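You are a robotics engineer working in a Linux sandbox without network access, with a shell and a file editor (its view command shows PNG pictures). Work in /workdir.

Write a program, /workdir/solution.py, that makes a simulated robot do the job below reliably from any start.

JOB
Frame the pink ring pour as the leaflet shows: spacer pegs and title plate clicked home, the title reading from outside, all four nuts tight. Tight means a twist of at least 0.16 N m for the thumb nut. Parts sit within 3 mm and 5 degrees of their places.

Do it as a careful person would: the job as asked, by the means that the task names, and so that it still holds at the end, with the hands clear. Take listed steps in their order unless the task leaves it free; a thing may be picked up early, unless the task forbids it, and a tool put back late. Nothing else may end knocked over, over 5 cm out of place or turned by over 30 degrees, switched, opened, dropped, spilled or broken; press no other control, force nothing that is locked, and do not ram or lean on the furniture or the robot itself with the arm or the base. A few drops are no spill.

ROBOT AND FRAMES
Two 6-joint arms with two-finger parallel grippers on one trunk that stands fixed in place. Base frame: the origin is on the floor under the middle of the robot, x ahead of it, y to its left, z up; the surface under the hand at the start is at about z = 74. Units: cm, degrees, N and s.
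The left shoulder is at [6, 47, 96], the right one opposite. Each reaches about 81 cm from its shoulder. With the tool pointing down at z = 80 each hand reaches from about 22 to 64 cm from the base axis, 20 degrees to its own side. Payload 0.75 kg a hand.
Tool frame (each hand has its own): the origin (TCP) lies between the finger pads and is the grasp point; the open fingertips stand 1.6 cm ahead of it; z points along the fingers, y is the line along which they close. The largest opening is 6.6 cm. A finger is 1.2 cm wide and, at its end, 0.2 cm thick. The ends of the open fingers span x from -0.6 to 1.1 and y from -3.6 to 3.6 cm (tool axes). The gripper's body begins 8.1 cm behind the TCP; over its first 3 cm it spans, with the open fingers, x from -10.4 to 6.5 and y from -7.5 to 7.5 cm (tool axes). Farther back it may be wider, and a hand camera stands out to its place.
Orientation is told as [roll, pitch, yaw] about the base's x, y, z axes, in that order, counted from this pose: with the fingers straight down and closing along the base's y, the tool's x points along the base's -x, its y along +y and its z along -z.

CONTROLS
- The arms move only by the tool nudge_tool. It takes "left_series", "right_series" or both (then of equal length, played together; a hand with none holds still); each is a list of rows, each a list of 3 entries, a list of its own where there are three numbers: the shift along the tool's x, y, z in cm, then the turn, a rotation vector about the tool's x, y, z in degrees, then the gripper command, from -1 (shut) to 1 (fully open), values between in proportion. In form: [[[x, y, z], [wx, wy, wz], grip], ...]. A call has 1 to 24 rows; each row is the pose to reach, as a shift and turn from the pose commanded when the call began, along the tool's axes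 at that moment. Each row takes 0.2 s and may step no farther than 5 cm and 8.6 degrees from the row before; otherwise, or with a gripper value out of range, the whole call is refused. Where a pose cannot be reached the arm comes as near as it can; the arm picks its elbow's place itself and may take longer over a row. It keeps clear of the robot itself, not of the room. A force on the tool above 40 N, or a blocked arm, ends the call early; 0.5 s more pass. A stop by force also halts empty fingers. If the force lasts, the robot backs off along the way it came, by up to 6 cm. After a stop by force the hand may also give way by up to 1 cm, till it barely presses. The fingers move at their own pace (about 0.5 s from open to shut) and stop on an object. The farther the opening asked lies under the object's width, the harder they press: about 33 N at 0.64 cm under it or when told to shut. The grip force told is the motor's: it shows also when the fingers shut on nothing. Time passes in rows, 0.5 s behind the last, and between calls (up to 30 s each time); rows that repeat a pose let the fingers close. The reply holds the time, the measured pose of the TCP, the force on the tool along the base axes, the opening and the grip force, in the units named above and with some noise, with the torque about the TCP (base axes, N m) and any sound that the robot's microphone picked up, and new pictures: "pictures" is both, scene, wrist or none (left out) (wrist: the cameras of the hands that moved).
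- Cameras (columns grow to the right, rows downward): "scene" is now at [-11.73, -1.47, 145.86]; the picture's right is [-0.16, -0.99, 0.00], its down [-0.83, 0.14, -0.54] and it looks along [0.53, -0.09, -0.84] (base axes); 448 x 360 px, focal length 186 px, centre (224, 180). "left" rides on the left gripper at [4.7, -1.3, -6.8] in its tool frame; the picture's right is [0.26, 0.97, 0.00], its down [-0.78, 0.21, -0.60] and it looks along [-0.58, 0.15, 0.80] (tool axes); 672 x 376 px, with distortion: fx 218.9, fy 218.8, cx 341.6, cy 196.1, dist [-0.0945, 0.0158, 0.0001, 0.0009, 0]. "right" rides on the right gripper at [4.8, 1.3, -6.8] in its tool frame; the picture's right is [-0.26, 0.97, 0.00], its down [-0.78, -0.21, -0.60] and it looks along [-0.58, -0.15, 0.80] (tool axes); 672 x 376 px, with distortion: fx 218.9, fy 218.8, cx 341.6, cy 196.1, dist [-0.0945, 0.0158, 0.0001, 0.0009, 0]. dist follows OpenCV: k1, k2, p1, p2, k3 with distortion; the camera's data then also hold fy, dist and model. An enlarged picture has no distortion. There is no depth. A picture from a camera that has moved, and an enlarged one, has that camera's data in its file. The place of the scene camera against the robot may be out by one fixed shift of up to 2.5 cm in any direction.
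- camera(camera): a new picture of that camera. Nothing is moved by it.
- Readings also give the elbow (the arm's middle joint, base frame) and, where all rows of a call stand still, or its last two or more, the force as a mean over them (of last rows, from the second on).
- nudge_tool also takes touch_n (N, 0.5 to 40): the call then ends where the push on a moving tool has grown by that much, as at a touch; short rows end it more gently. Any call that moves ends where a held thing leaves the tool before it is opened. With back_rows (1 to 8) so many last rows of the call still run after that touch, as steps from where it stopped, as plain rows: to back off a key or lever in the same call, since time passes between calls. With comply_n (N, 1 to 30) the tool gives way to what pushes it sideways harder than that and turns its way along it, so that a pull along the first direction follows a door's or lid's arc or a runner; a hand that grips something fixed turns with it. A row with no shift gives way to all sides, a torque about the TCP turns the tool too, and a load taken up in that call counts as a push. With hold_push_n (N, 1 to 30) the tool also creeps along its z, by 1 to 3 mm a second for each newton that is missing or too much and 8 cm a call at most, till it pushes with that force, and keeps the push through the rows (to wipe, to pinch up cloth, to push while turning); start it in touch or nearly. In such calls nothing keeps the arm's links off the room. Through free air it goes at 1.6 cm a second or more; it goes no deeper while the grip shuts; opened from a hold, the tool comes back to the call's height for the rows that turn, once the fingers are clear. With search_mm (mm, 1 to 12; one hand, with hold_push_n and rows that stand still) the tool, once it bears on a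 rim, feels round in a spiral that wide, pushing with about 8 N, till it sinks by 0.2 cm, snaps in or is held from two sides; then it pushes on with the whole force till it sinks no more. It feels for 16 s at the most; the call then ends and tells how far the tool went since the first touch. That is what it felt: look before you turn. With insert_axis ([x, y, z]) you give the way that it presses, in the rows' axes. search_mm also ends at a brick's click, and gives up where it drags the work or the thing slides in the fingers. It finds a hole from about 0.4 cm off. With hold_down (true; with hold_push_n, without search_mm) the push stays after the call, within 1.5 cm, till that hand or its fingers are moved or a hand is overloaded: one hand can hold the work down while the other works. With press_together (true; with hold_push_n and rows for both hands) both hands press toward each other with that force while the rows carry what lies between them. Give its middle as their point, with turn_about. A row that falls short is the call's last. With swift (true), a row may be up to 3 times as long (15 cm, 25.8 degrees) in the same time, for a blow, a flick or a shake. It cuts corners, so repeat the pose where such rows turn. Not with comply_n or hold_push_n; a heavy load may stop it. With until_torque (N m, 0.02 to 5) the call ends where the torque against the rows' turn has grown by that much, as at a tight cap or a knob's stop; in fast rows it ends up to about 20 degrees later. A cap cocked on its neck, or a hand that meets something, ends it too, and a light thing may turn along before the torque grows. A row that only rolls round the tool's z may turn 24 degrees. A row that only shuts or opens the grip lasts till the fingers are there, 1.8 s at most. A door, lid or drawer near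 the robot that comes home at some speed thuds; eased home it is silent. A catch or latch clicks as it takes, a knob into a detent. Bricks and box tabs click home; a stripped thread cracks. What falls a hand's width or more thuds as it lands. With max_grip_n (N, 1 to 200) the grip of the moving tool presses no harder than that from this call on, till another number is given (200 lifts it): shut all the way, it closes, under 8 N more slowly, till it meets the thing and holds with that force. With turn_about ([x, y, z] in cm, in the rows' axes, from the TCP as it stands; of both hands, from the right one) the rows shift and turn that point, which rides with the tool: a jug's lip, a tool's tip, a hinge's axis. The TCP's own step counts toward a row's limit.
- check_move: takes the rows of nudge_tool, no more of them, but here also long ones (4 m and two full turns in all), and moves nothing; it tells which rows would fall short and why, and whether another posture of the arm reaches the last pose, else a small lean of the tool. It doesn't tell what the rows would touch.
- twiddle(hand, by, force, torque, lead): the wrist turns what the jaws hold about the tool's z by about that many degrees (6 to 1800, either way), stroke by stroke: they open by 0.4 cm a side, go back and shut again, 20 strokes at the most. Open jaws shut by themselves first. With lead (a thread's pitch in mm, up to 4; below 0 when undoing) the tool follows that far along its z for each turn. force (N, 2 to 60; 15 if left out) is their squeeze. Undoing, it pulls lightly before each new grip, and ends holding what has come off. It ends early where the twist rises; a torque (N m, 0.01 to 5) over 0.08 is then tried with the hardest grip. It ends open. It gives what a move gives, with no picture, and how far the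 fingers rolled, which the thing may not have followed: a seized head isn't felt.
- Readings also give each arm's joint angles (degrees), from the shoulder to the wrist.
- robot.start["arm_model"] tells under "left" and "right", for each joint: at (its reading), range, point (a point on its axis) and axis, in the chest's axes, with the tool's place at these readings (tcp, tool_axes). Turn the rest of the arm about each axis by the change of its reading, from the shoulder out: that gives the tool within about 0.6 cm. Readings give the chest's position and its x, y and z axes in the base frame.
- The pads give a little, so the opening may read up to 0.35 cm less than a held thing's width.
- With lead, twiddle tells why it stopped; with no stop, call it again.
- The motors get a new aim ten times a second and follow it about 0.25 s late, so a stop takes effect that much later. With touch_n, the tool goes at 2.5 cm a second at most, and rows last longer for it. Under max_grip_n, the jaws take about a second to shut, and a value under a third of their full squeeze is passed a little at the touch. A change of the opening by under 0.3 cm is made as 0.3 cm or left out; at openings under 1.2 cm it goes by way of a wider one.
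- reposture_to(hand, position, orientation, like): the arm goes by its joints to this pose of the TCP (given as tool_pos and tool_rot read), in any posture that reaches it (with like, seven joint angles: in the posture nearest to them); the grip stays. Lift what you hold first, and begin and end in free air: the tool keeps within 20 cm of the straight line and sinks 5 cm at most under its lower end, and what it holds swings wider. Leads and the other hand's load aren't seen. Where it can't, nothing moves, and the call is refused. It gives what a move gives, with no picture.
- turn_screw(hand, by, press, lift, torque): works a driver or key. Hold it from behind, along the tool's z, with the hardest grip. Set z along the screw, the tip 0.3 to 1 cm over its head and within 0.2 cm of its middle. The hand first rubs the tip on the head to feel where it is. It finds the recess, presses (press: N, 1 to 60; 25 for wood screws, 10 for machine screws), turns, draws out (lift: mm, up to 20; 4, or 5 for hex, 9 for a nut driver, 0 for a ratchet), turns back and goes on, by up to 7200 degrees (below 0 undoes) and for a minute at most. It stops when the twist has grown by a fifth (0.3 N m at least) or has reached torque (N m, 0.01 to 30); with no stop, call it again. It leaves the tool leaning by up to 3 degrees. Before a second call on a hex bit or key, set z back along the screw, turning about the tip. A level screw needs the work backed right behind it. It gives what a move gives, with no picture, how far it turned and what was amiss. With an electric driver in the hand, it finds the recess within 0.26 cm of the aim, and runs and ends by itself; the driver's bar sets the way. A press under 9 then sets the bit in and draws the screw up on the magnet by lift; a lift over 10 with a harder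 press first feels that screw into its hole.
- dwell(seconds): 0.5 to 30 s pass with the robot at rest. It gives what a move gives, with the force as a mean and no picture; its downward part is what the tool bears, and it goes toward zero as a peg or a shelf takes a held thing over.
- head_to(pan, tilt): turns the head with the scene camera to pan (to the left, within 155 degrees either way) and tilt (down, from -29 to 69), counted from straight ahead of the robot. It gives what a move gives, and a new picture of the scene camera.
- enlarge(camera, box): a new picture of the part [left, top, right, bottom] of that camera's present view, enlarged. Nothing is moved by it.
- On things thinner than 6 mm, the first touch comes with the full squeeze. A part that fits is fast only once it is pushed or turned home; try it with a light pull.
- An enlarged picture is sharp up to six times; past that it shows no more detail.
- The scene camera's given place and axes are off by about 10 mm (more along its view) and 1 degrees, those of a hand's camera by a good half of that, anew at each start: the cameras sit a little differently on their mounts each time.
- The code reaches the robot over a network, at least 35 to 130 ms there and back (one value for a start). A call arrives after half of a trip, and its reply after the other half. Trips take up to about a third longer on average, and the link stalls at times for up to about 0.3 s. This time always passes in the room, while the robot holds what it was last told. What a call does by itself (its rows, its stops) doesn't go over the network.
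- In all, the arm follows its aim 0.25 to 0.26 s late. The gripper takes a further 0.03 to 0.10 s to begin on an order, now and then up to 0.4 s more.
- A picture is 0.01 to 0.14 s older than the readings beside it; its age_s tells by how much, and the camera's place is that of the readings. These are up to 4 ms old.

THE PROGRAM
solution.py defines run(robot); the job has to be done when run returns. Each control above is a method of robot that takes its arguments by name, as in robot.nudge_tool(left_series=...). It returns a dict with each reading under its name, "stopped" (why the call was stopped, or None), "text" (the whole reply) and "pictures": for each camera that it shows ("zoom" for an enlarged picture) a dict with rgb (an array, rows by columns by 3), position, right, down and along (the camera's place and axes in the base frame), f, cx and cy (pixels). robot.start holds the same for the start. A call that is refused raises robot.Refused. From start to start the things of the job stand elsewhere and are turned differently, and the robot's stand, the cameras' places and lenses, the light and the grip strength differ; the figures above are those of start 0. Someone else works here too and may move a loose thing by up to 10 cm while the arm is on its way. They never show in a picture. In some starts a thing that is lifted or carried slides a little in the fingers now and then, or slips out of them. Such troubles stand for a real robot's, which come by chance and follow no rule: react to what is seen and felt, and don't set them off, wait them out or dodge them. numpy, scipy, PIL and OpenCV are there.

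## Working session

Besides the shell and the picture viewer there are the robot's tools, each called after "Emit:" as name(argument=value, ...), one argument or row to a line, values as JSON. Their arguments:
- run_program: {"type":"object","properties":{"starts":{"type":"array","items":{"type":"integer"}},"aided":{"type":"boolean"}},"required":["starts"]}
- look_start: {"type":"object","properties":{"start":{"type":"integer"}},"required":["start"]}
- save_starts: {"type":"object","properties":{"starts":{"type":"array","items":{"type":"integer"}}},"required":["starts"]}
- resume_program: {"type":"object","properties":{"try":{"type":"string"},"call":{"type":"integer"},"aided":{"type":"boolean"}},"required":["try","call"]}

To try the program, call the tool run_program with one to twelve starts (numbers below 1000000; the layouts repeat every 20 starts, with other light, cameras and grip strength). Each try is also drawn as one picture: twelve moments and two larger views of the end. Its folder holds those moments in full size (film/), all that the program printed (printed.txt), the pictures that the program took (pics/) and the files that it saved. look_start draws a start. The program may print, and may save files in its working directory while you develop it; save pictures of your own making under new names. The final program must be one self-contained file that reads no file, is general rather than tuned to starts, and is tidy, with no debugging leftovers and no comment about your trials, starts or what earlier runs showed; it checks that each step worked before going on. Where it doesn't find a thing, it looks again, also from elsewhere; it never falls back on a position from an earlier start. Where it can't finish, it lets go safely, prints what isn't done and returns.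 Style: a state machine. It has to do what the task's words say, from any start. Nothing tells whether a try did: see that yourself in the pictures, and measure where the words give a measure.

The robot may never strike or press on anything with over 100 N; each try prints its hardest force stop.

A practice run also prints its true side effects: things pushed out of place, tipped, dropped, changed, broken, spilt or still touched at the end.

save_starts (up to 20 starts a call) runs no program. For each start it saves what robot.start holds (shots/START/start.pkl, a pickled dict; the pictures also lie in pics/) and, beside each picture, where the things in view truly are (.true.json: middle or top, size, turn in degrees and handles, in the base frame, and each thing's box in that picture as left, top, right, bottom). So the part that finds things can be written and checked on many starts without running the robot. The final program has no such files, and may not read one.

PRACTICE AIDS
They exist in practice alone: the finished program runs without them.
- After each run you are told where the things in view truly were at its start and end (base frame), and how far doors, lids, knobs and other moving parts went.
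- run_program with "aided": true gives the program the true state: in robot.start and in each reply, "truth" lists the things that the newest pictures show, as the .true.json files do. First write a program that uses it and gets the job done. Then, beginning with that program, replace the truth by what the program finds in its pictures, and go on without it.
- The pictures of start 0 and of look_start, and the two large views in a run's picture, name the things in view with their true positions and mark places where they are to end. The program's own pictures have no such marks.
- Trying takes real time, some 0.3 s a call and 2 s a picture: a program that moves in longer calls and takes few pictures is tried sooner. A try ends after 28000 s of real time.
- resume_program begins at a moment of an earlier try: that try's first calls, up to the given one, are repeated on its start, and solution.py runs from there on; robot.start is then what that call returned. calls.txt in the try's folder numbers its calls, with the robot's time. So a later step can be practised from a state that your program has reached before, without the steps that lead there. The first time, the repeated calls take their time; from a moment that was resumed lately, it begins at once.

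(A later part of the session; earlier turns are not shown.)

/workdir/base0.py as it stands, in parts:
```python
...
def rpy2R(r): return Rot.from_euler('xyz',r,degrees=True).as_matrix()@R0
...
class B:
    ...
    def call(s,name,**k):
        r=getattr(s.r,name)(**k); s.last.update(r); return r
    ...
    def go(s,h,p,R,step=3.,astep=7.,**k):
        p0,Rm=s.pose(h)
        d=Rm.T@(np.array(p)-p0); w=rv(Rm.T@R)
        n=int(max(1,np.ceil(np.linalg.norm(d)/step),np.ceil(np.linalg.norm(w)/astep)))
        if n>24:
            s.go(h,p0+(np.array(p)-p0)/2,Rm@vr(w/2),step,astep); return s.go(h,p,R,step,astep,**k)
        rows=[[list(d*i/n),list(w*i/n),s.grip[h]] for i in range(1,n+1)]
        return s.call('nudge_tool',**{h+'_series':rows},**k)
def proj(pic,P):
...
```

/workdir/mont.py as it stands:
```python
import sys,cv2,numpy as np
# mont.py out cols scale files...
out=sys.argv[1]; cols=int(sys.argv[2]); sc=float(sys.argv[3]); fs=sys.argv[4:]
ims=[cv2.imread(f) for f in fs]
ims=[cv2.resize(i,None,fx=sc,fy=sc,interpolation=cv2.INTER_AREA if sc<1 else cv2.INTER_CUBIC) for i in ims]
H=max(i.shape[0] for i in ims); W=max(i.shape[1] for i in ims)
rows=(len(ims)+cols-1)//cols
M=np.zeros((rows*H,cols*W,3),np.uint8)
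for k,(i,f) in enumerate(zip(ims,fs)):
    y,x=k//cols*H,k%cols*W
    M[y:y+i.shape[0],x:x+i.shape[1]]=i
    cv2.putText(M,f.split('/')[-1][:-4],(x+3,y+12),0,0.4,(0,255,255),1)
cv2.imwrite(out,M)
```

View /workdir/v/a.png

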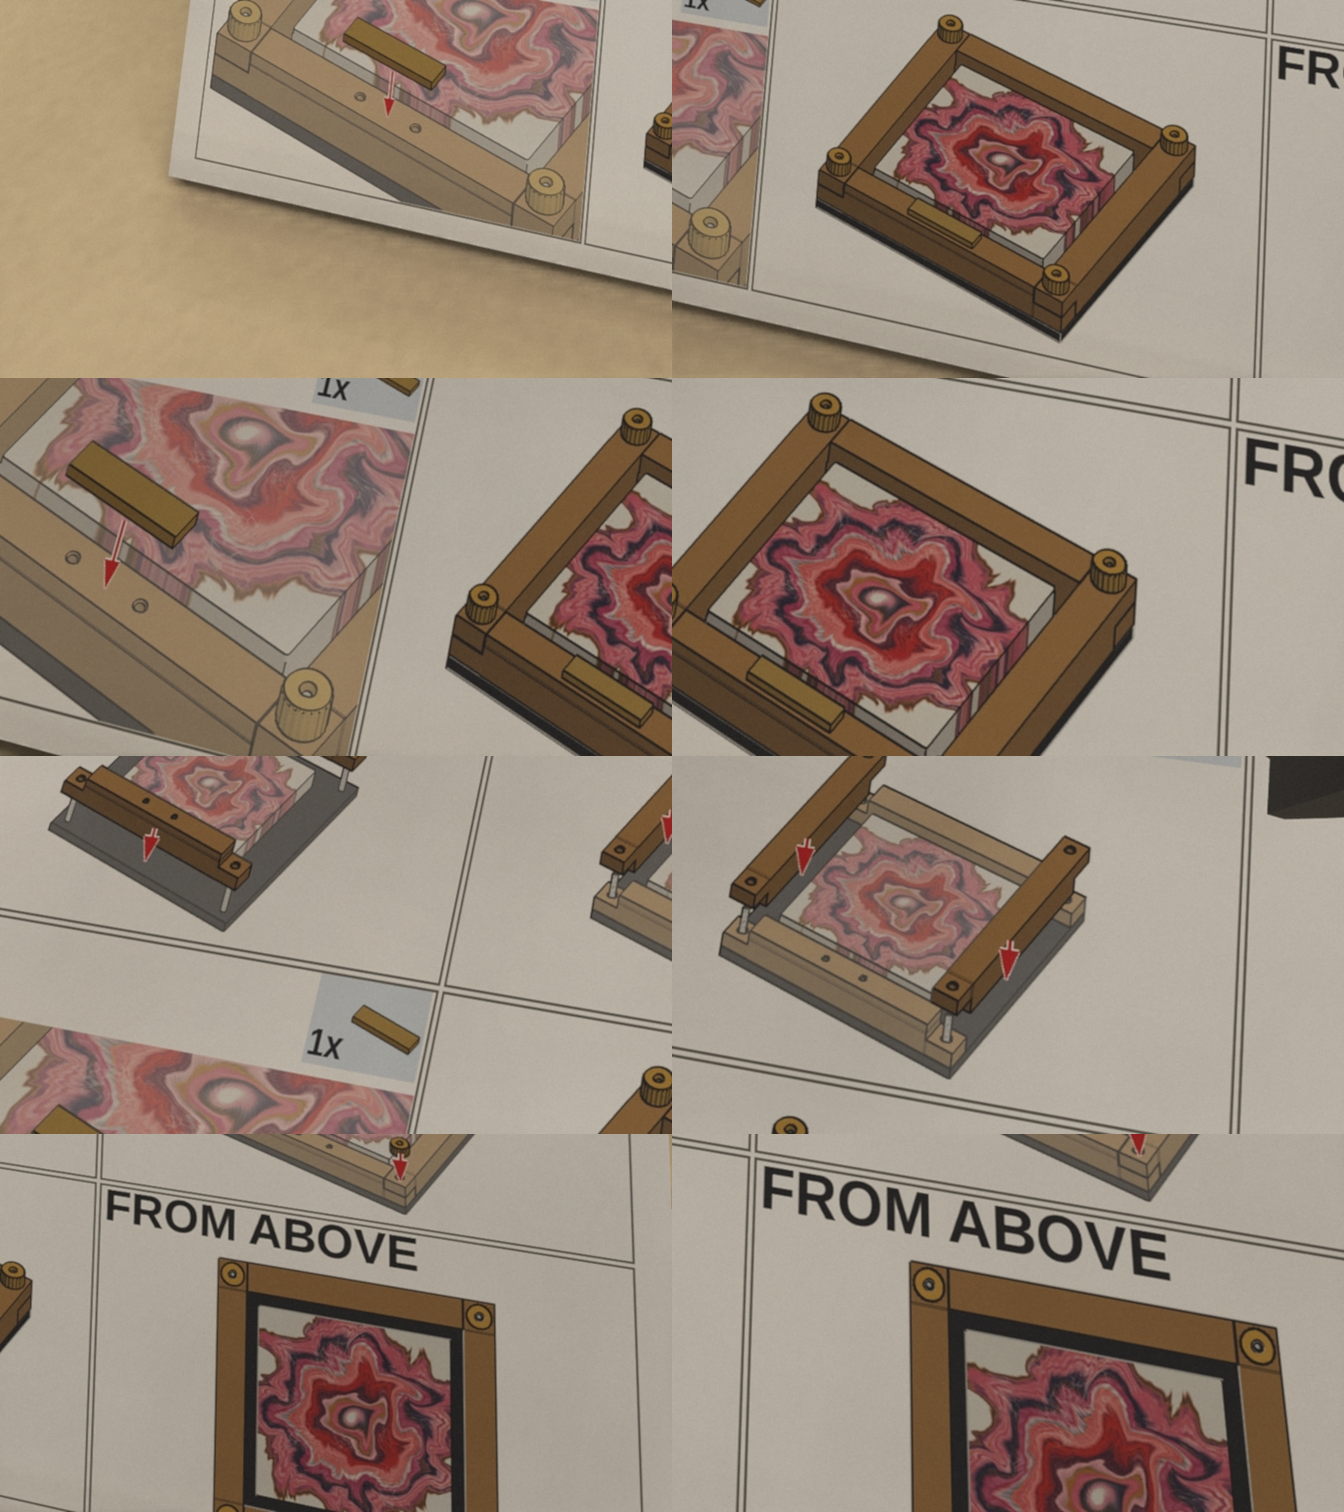

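```bash
cd /workdir; cat >> base0.py <<'E'
def zoom_at(b,cam,P,w=112):
    pic=b.call('camera',camera=cam)['pictures'][cam]
    out=[]
    for p in P:
        u,v=proj(pic,np.array(p,float))[0]
        H,W=pic['rgb'].shape[:2]; h=w*H/W
        u=min(max(u,w/2),W-w/2); v=min(max(v,h/2),H-h/2)
        out.append(b.call('enlarge',camera=cam,box=[int(u-w/2),int(v-h/2),int(u+w/2),int(v+h/2)]))
    return out
E
cat base0.py > solution.py; cat >> solution.py <<'E'
def run(robot):
    b=B(robot)
    r=b.go('right',[30,-35,100],rpy2R([0,0,0]))
    r=b.go('left',[33,26,90],rpy2R([0,-20,-45]))
    r=b.go('left',[34,26,83],rpy2R([0,-25,-20]))
    zoom_at(b,'left',[[33.1,27.2,75.8]],160)
    r=b.go('left',[29,23,82],rpy2R([0,-50,-70]))
    r=b.go('left',[29,21,81],rpy2R([0,-55,-70]))
    print(r['text'])
    zoom_at(b,'left',[[28.8,18.5,75.9],[31,10,75.5]],160)
    r=b.go('left',[29,15,83],rpy2R([0,-50,-70]))
    r=b.go('left',[30,6,81],rpy2R([0,-55,-70]))
    zoom_at(b,'left',[[30.4,2.9,75.1],[28,-3.6,75.2]],160)
    r=b.go('left',[30,15,90],rpy2R([0,-40,-40]))
    r=b.go('left',[38,19,85],rpy2R([0,-40,-40]))
    zoom_at(b,'left',[[36,20,77],[41.6,14.5,75.2]],160)
    r=b.go('left',[42,33,85],rpy2R([0,-45,0]))
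    zoom_at(b,'left',[[41,33.8,77],[35,33,76]],260)
E
```

```text
(no output)
```

Emit:
run_program(
  starts=[1],
  aided=true,
)

```text
start 1: the program ran to its end; ended at 17 s after 24 calls; force stops 0; side effects: none; picture: runs/007_start1/film.png
truly, at the start (base frame, cm): frame back middle [45.8, 10.3, 77.0], turned -90.0 degrees; pink ring pour middle [48.5, 33.8, 77.9], turned -90.0 degrees; drilled rail middle [47.9, -16.9, 76.0], turned -180.0 degrees; plain rail middle [47.8, -5.7, 76.0], turned -180.0 degrees; plain rail middle [47.9, -11.3, 76.0], turned -180.0 degrees; plain rail middle [48.0, -22.5, 76.0], turned -180.0 degrees; spacer peg middle [33.1, 27.2, 75.8], turned 41.0 degrees; spacer peg middle [35.6, 47.5, 75.9], turned -104.0 degrees; spacer peg middle [28.7, 47.5, 75.9], turned -8.0 degrees; spacer peg middle [28.8, 18.5, 75.9], turned 110.0 degrees; thumb nut middle [28.0, -3.6, 75.2], turned -128.0 degrees; thumb nut middle [36.1, -30.2, 74.6], turned 81.0 degrees; thumb nut middle [32.2, -13.7, 75.2], turned -67.0 degrees; thumb nut middle [30.8, -21.5, 75.2], turned -91.0 degrees; title plate middle [30.4, 2.9, 75.1], turned -15.0 degrees; framing work board middle [44.0, 10.2, 75.5], turned -90.0 degrees
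truly, at the end (base frame, cm): frame back middle [45.8, 10.3, 77.0], turned -90.0 degrees; pink ring pour middle [48.5, 33.8, 77.9], turned -90.0 degrees; drilled rail middle [47.9, -16.9, 76.0], turned -180.0 degrees; plain rail middle [47.8, -5.7, 76.0], turned -180.0 degrees; plain rail middle [47.9, -11.3, 76.0], turned -180.0 degrees; plain rail middle [48.0, -22.5, 76.0], turned -180.0 degrees; spacer peg middle [33.1, 27.2, 75.8], turned 41.0 degrees; spacer peg middle [35.6, 47.5, 75.9], turned -104.0 degrees; spacer peg middle [28.7, 47.5, 75.9], turned -8.0 degrees; spacer peg middle [28.8, 18.5, 75.9], turned 110.0 degrees; thumb nut middle [28.0, -3.6, 75.2], turned -128.0 degrees; thumb nut middle [36.1, -30.2, 74.6], turned 81.0 degrees; thumb nut middle [32.2, -13.7, 75.2], turned -67.0 degrees; thumb nut middle [30.8, -21.5, 75.2], turned -91.0 degrees; title plate middle [30.4, 2.9, 75.1], turned -15.0 degrees; framing work board middle [44.0, 10.2, 75.5], turned -90.0 degrees
time_s: 8.5
left_tool_pos: [32.6, 25.18, 82.23]
left_tool_rot: [-2.3, -30.3, -32.3]
left_contact_force: [4.0, -3.7, -1.9]
left_torque: [0.05, -0.03, -0.03]
left_width: 6.61
left_gripper_force: 0.2
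left_joint angles: [40.4, 5.8, 0.0, 143.4, -73.3, 1.9, 80.3]
left_elbow: [12.81, 41.22, 125.21]
left hand out of reach, approached as far as the arm can: row 1 (row 1: the arm can't take that pose from this posture; short by 0.8 cm and 6.0 degrees)
right_tool_pos: [29.82, -34.84, 99.95]
right_tool_rot: [0.4, 0.3, -0.2]
right_contact_force: [3.1, 2.0, 1.3]
right_torque: [-0.09, 0.01, -0.05]
right_width: 6.61
right_gripper_force: 0.1
right_joint angles: [26.7, -15.9, 0.0, 118.5, 0.5, 77.5, 26.8]
right_elbow: [3.8, -48.11, 126.48]
left joints allow a turn about the tool's z of: [310.0, -90.0]
chest position: [-0.0, 0.0, 96.01]
chest axes: [[1.0, 0.0, 0.0], [0.0, 1.0, 0.0], [0.0, 0.0, 1.0]]
head pan, tilt: [8.1, 44.6]
```

```bash
cd /workdir; d=$(ls -d runs/*|tail -1); python3 mont.py v/a.png 3 0.75 $(ls $d/pics/*.png | tail -n +4)
```

```text
(no output)
```

View /workdir/v/a.png

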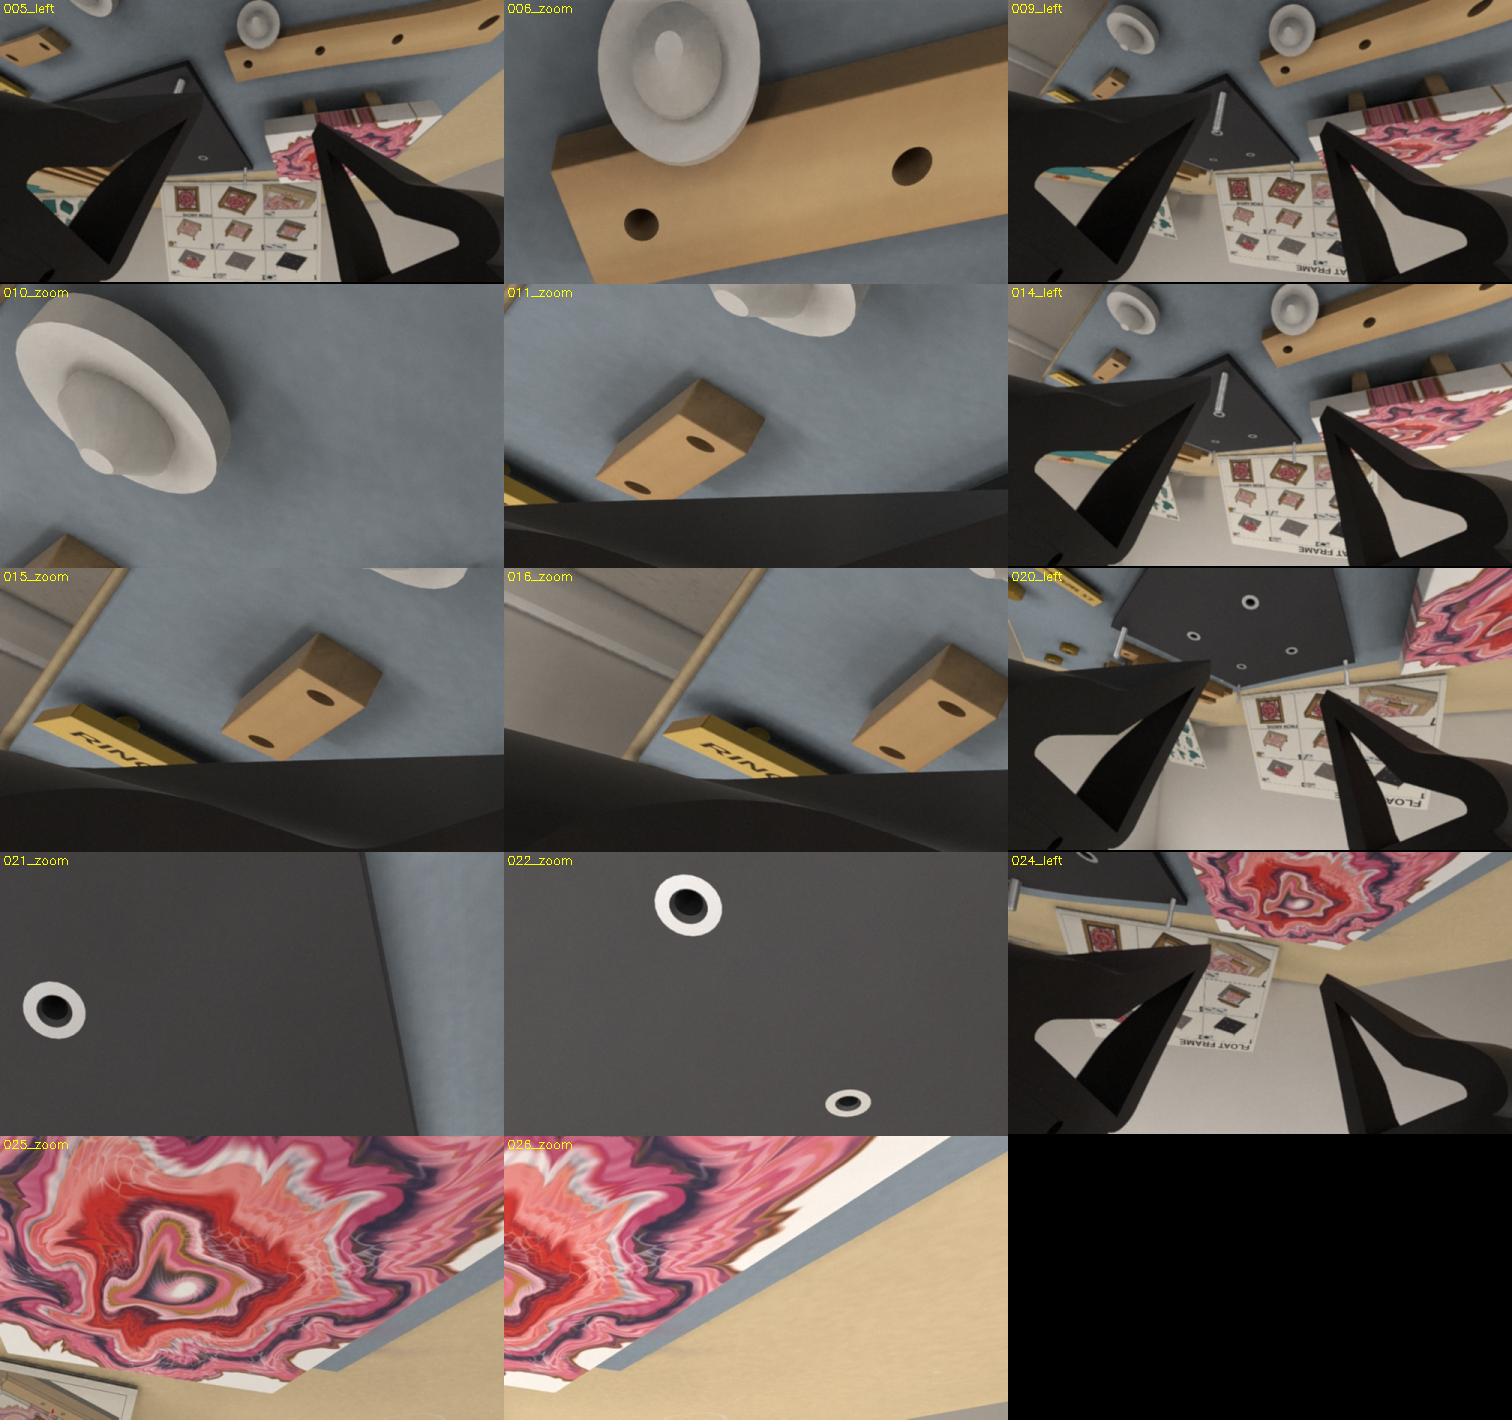

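```bash
cd /workdir; cat >> base0.py <<'E'
def brief(r,h):
    print('  ',r.get('time_s'),r[h+'_tool_pos'],r[h+'_tool_rot'],'F',r[h+'_contact_force'],'T',r[h+'_torque'],'w',r[h+'_width'],r[h+'_gripper_force'],r['stopped'], [l for l in r['text'].split('\n') if not l.startswith(('left_','right_','chest','head pan','time_s','left joints','right joints'))])
def hold(b,h,g,n=3,**k):
    b.grip[h]=g
    return b.call('nudge_tool',**{h+'_series':[[[0,0,0],[0,0,0],g]]*n},**k)
E
cat base0.py > solution.py; cat >> solution.py <<'E'
def run(robot):
    b=B(robot); h='right'
    r=b.go('left',[30,35,100],rpy2R([0,0,0]))
    r=b.go(h,[37,-20.8,86],rpy2R([0,0,0]),pictures='wrist');brief(r,h)
    r=b.go(h,[37,-20.8,79],rpy2R([0,0,0]),pictures='wrist');brief(r,h)
    robot.enlarge(camera='scene',box=[215,115,305,187])
    r=b.go(h,[37,-20.8,78.5],rpy2R([0,0,0]),pictures='wrist');brief(r,h)
    r=hold(b,h,-1,pictures='wrist');brief(r,h)
    for i in range(8):
        r=b.call('nudge_tool',right_series=[[[0,0.4,0],[0,0,0],-1]]);brief(r,h)
    r=hold(b,h,1,pictures='wrist');brief(r,h)
    r=b.go(h,[37,-20.8,86],rpy2R([0,0,0]),pictures='both');brief(r,h)
E
```

```text
(no output)
```

Emit:
run_program(
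  starts=[0],
  aided=true,
)

```text
start 0: the program ran to its end; ended at 17 s after 16 calls; force stops 0; side effects: none; picture: runs/008_start0/film.png
truly, at the start (base frame, cm): frame back middle [46.8, -11.0, 77.0], turned -90.0 degrees; pink ring pour middle [49.8, 12.5, 77.9], turned -90.0 degrees; drilled rail middle [48.8, -49.9, 75.9], turned 172.0 degrees; plain rail middle [48.7, -27.0, 76.0], turned 180.0 degrees; plain rail middle [48.7, -32.6, 76.0], turned 180.0 degrees; plain rail middle [48.7, -43.8, 76.0], turned 180.0 degrees; spacer peg middle [37.8, 23.2, 75.9], turned 96.0 degrees; spacer peg middle [31.6, 27.6, 75.3], turned -103.0 degrees; spacer peg middle [30.9, 5.4, 75.9], turned -122.0 degrees; spacer peg middle [31.8, 0.9, 75.9], turned -92.0 degrees; thumb nut middle [28.8, -32.0, 75.2], turned 134.0 degrees; thumb nut middle [28.9, -25.2, 75.2], turned 63.0 degrees; thumb nut middle [34.0, -49.7, 74.9], turned -66.0 degrees; thumb nut middle [30.2, -49.6, 75.0], turned -162.0 degrees; title plate middle [31.0, -18.4, 75.1], turned 66.0 degrees; framing work board middle [45.0, -11.0, 75.5], turned -90.0 degrees
truly, at the end (base frame, cm): frame back middle [47.1, -9.8, 77.0], turned -92.0 degrees; pink ring pour middle [49.8, 12.5, 77.9], turned -90.0 degrees; drilled rail middle [48.8, -49.9, 75.9], turned 172.0 degrees; plain rail middle [48.8, -27.0, 76.0], turned 180.0 degrees; plain rail middle [48.8, -32.6, 76.0], turned 180.0 degrees; plain rail middle [48.8, -43.8, 76.0], turned 180.0 degrees; spacer peg middle [37.8, 23.2, 75.9], turned 96.0 degrees; spacer peg middle [31.6, 27.6, 75.3], turned -103.0 degrees; spacer peg middle [30.9, 5.4, 75.9], turned -122.0 degrees; spacer peg middle [31.8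, 0.9, 75.9], turned -92.0 degrees; thumb nut middle [28.8, -32.0, 75.2], turned 134.0 degrees; thumb nut middle [28.9, -25.2, 75.2], turned 63.0 degrees; thumb nut middle [34.0, -49.7, 74.9], turned -66.0 degrees; thumb nut middle [30.2, -49.6, 75.0], turned -162.0 degrees; title plate middle [31.0, -18.4, 75.1], turned 66.0 degrees; framing work board middle [45.0, -11.0, 75.5], turned -90.0 degrees
   4.5 [37.37, -20.74, 86.39] [0.1, -0.3, 0.2] F [1.9, 0.4, 0.7] T [-0.01, 0.02, 0.07] w 6.6 0.0 None []
   5.7 [37.19, -20.79, 79.2] [0.2, -0.4, 0.1] F [0.8, -0.1, 1.9] T [0.03, 0.03, 0.05] w 6.6 0.2 None []
   6.6 [37.03, -20.77, 78.38] [0.0, -0.2, -0.4] F [0.3, 0.3, 1.9] T [-0.03, 0.02, 0.08] w 6.6 0.0 None []
   8.2 [36.93, -20.71, 78.3] [0.0, -0.2, -0.7] F [1.1, 0.6, 3.7] T [0.23, 0.03, 0.02] w 0.5 33.5 None []
   9.1 [36.93, -20.7, 78.3] [-0.1, -0.1, -0.8] F [-2.3, -4.8, 4.3] T [0.17, -0.17, -0.05] w 0.5 33.2 None []
   9.8 [36.93, -20.69, 78.3] [-0.4, 0.3, -0.8] F [-5.4, -6.7, 6.7] T [0.18, -0.09, 0.04] w 0.5 33.0 None []
   10.6 [36.94, -20.67, 78.29] [-0.7, 0.6, -1.0] F [-6.3, -9.8, 7.9] T [0.21, -0.07, 0.06] w 0.53 32.9 None []
   11.4 [36.96, -20.66, 78.28] [-1.0, 1.0, -1.3] F [-7.6, -12.8, 12.1] T [0.27, -0.09, -0.01] w 0.53 32.8 None []
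   12.2 [37.0, -19.88, 78.3] [-0.7, 0.6, -1.0] F [-5.9, -10.4, 9.8] T [0.22, 0.0, 0.1] w 0.53 32.5 None []
   12.9 [37.01, -19.87, 78.3] [-1.0, 0.9, -1.4] F [-7.5, -12.4, 11.9] T [0.26, -0.07, 0.01] w 0.53 33.1 None []
   13.7 [36.88, -18.75, 78.29] [-0.6, 0.6, -0.6] F [-4.5, -7.9, 6.5] T [0.12, 0.07, 0.08] w 0.53 33.3 None []
   14.5 [36.89, -18.74, 78.28] [-0.9, 0.9, -1.0] F [-6.5, -11.5, 9.5] T [0.24, -0.08, 0.02] w 0.53 33.1 None []
   16.1 [36.55, -17.93, 78.05] [-0.6, 0.5, -0.2] F [-4.6, -4.4, 1.0] T [0.08, -0.01, 0.03] w 6.6 0.0 None []
   17.3 [37.04, -20.43, 85.44] [-0.2, 0.2, -0.2] F [4.7, 4.3, -1.0] T [0.0, -0.08, -0.06] w 6.6 0.1 None []
```

```bash
cd /workdir; d=$(ls -d runs/*|tail -1); python3 mont.py v/a.png 3 0.75 $(ls $d/pics/*.png | tail -n +4)
```

```text
(no output)
```

View /workdir/v/a.png

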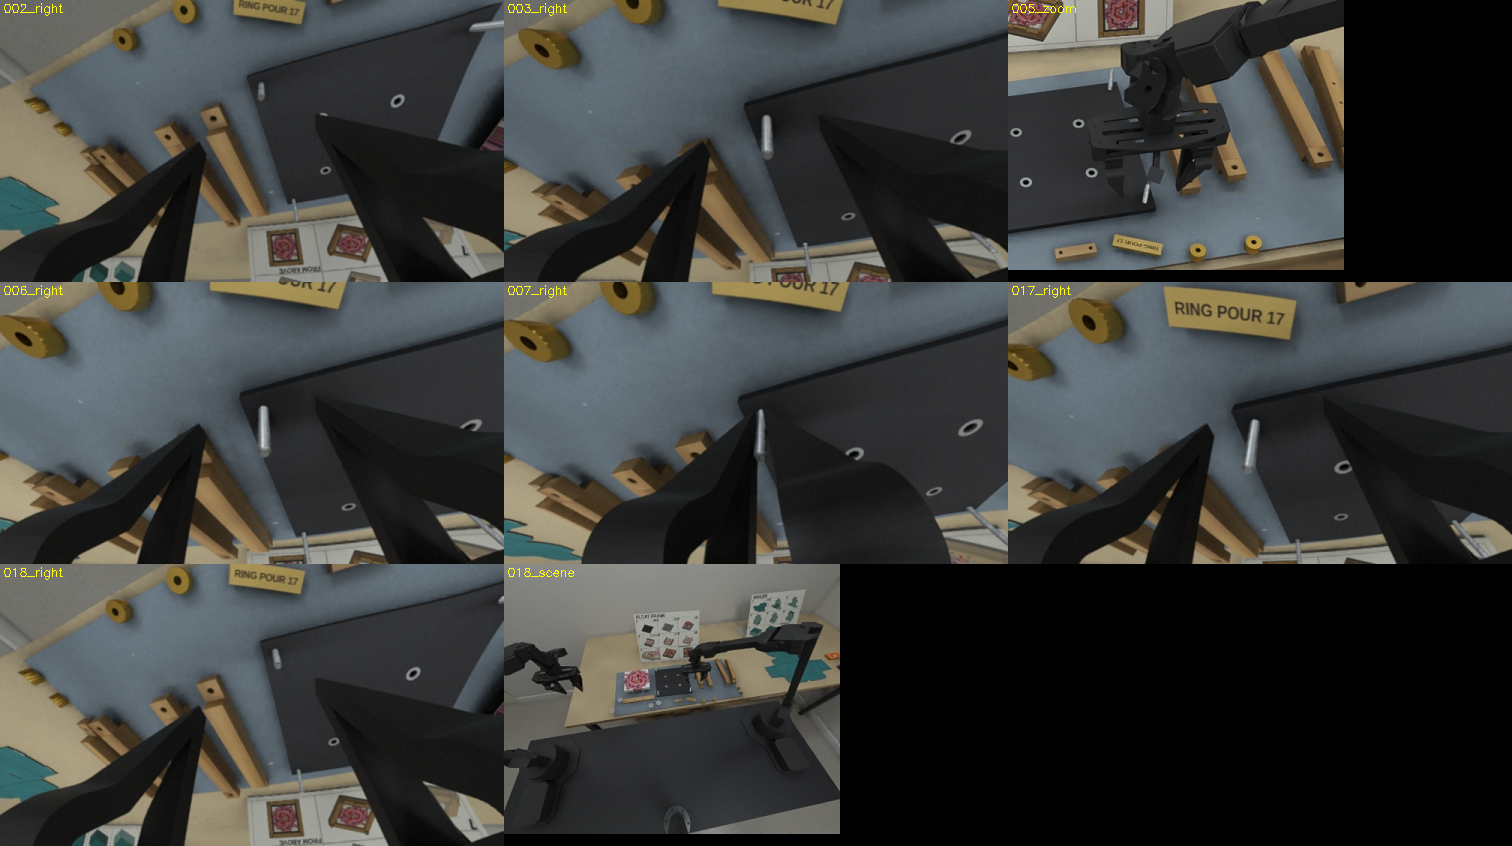

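```bash
cd /workdir; cat > base0.py <<'E'
import numpy as np, cv2, pickle, time
from scipy.spatial.transform import Rotation as Rot
R0=np.diag([-1.,1,-1])
def rpy2R(r): return Rot.from_euler('xyz',r,degrees=True).as_matrix()@R0
def R2rpy(R): return Rot.from_matrix(R@R0).as_euler('xyz',degrees=True)
def rv(R): return Rot.from_matrix(R).as_rotvec(degrees=True)
def vr(v): return Rot.from_rotvec(v,degrees=True).as_matrix()
np.set_printoptions(precision=2,suppress=True,linewidth=200)
class B:
    def __init__(s,robot):
        s.r=robot; s.last=dict(robot.start); s.grip={'left':1,'right':1}; s.log=[]; s.cmd={}; s.tag=''
        s.rec('start',{},robot.start)
    def rec(s,name,k,r):
        e={a:v for a,v in s.last.items() if a not in('pictures','truth')}
        e['truth']=r.get('truth')
        e['pictures']={c:dict(p,rgb=cv2.imencode('.png',p['rgb'])[1]) for c,p in (r.get('pictures') or {}).items()}
        e.update(name=name,args=k,cmd=dict(s.cmd),tag=s.tag,wall=time.time()); s.log.append(e)
    def save(s): pickle.dump(s.log,open('log.pkl','wb'))
    def call(s,name,**k):
        r=getattr(s.r,name)(**k); s.last.update(r); s.rec(name,k,r); return r
    def pose(s,h): return np.array(s.last[h+'_tool_pos']),rpy2R(s.last[h+'_tool_rot'])
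    def rep(s,h,p,R,**k):
        s.cmd[h]=(np.array(p,float),R)
        return s.call('reposture_to',hand=h,position=[float(v) for v in p],orientation=[float(v) for v in R2rpy(R)],**k)
    def path(s,h,poses,**k):
        p0,Rm=s.cmd[h]
        rows=[[list(Rm.T@(np.array(p)-p0)),list(rv(Rm.T@R)),s.grip[h]] for p,R in poses]
        s.cmd[h]=(np.array(poses[-1][0],float),poses[-1][1])
        return s.call('nudge_tool',**{h+'_series':rows},**k)
    def to(s,h,p,R=None,step=3.,astep=7.,**k):
        p0,Rm=s.cmd[h]; R=Rm if R is None else R
        d=np.array(p)-p0; w=rv(Rm.T@R)
        n=int(max(1,np.ceil(np.linalg.norm(d)/step),np.ceil(np.linalg.norm(w)/astep)))
        P=[(p0+d*i/n,Rm@vr(w*i/n)) for i in range(1,n+1)]
        while len(P)>24: s.path(h,P[:24]); P=P[24:]
        return s.path(h,P,**k)
def proj(pic,P):
    d=np.atleast_2d(P)-pic['position']
    c=np.stack([d@pic['right'],d@pic['down'],d@pic['along']],1)
    x=c[:,:2]/c[:,2:]
    if 'dist' in pic:
        k1,k2,p1,p2,k3=pic['dist']; r2=(x**2).sum(1,keepdims=True)
        x=x*(1+k1*r2+k2*r2*r2)
    return x*[pic['f'],pic.get('fy',pic['f'])]+[pic['cx'],pic['cy']]
def brief(r,h):
    print('  ',r.get('time_s'),r[h+'_tool_pos'],r[h+'_tool_rot'],'F',r[h+'_contact_force'],'T',r[h+'_torque'],'w',r[h+'_width'],r[h+'_gripper_force'],r['stopped'], [l for l in r['text'].split('\n') if not l.startswith(('left_','right_','chest','head pan','time_s','left joints','right joints'))])
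def hold(b,h,g,n=3,**k):
    b.grip[h]=g
    return b.call('nudge_tool',**{h+'_series':[[[0,0,0],[0,0,0],g]]*n},**k)
def zoom_at(b,cam,P,w=112):
    pic=b.call('camera',camera=cam)['pictures'][cam]
    out=[]
    for p in P:
        u,v=proj(pic,np.array(p,float))[0]
        H,W=pic['rgb'].shape[:2]; h=w*H/W
        u=min(max(u,w/2),W-w/2); v=min(max(v,h/2),H-h/2)
        out.append(b.call('enlarge',camera=cam,box=[int(u-w/2),int(v-h/2),int(u+w/2),int(v+h/2)]))
    return out
def run(robot):
    b=B(robot)
    try: main(b)
    finally: b.save()
E
cat base0.py > solution.py; cat >> solution.py <<'E'
def main(b):
    h='right'; R=rpy2R([0,0,0]); p=np.array([44,-20,86.])
    b.rep('left',[30,35,100],R)
    b.rep(h,p,R)
    for ax in range(3):
        e=np.eye(3)[ax]; b.tag='step%d'%ax
        for d in list(np.arange(1,9)*.15)+list(1.2-np.arange(1,13)*.15): b.to(h,p+e*d)
        b.to(h,p)
    rng=np.random.default_rng(0)
    b.tag='app'
    for i in range(10):
        t=p+rng.uniform(-.3,.3,3)*(i>2)
        b.path(h,[(t+[0,0,z],R) for z in (1.5,3,3,2,1,.5,0)])
    b.tag='app2'
    for i in range(10):
        t=p+rng.uniform(-.3,.3,3)*(i>2)
        b.path(h,[(t+np.array([-1,-1,1])*z,R) for z in (1,2,2,1.3,.7,.3,0)])
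    b.tag='dith'
    for i in range(10):
        t=p+rng.uniform(-.3,.3,3)*(i>2)
        b.path(h,[(t+np.array([0,1,.7])*z*(-1)**k,R@vr(np.array([1,1,1])*z*(-1)**k*1.5)) for k,z in enumerate(np.linspace(1.2,0,14))])
E
```

```text
(no output)
```

Emit:
run_program(
  starts=[0],
)

```text
start 0: the program ran to its end; ended at 126 s after 95 calls; force stops 0; side effects: none; picture: runs/009_start0/film.png
truly, at the start (base frame, cm): frame back middle [46.8, -11.0, 77.0], turned -90.0 degrees; pink ring pour middle [49.8, 12.5, 77.9], turned -90.0 degrees; drilled rail middle [48.8, -49.9, 75.9], turned 172.0 degrees; plain rail middle [48.7, -27.0, 76.0], turned 180.0 degrees; plain rail middle [48.7, -32.6, 76.0], turned 180.0 degrees; plain rail middle [48.7, -43.8, 76.0], turned 180.0 degrees; spacer peg middle [37.8, 23.2, 75.9], turned 96.0 degrees; spacer peg middle [31.6, 27.6, 75.3], turned -103.0 degrees; spacer peg middle [30.9, 5.4, 75.9], turned -122.0 degrees; spacer peg middle [31.8, 0.9, 75.9], turned -92.0 degrees; thumb nut middle [28.8, -32.0, 75.2], turned 134.0 degrees; thumb nut middle [28.9, -25.2, 75.2], turned 63.0 degrees; thumb nut middle [34.0, -49.7, 74.9], turned -66.0 degrees; thumb nut middle [30.2, -49.6, 75.0], turned -162.0 degrees; title plate middle [31.0, -18.4, 75.1], turned 66.0 degrees; framing work board middle [45.0, -11.0, 75.5], turned -90.0 degrees
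truly, at the end (base frame, cm): frame back middle [46.8, -11.0, 77.0], turned -90.0 degrees; pink ring pour middle [49.8, 12.5, 77.9], turned -90.0 degrees; drilled rail middle [48.8, -49.9, 75.9], turned 172.0 degrees; plain rail middle [48.7, -27.0, 76.0], turned 180.0 degrees; plain rail middle [48.7, -32.6, 76.0], turned 180.0 degrees; plain rail middle [48.7, -43.8, 76.0], turned 180.0 degrees; spacer peg middle [37.8, 23.2, 75.9], turned 96.0 degrees; spacer peg middle [31.6, 27.6, 75.3], turned -103.0 degrees; spacer peg middle [30.9, 5.4, 75.9], turned -122.0 degrees; spacer peg middle [31.8, 0.9, 75.9], turned -92.0 degrees; thumb nut middle [28.9, -25.2, 75.2], turned 63.0 degrees; thumb nut middle [34.0, -49.7, 74.9], turned -66.0 degrees; title plate middle [31.0, -18.4, 75.1], turned 66.0 degrees; framing work board middle [45.0, -11.0, 75.5], turned -90.0 degrees; leaflet middle [77.1, -12.2, 87.3], turned -95.0 degrees
```

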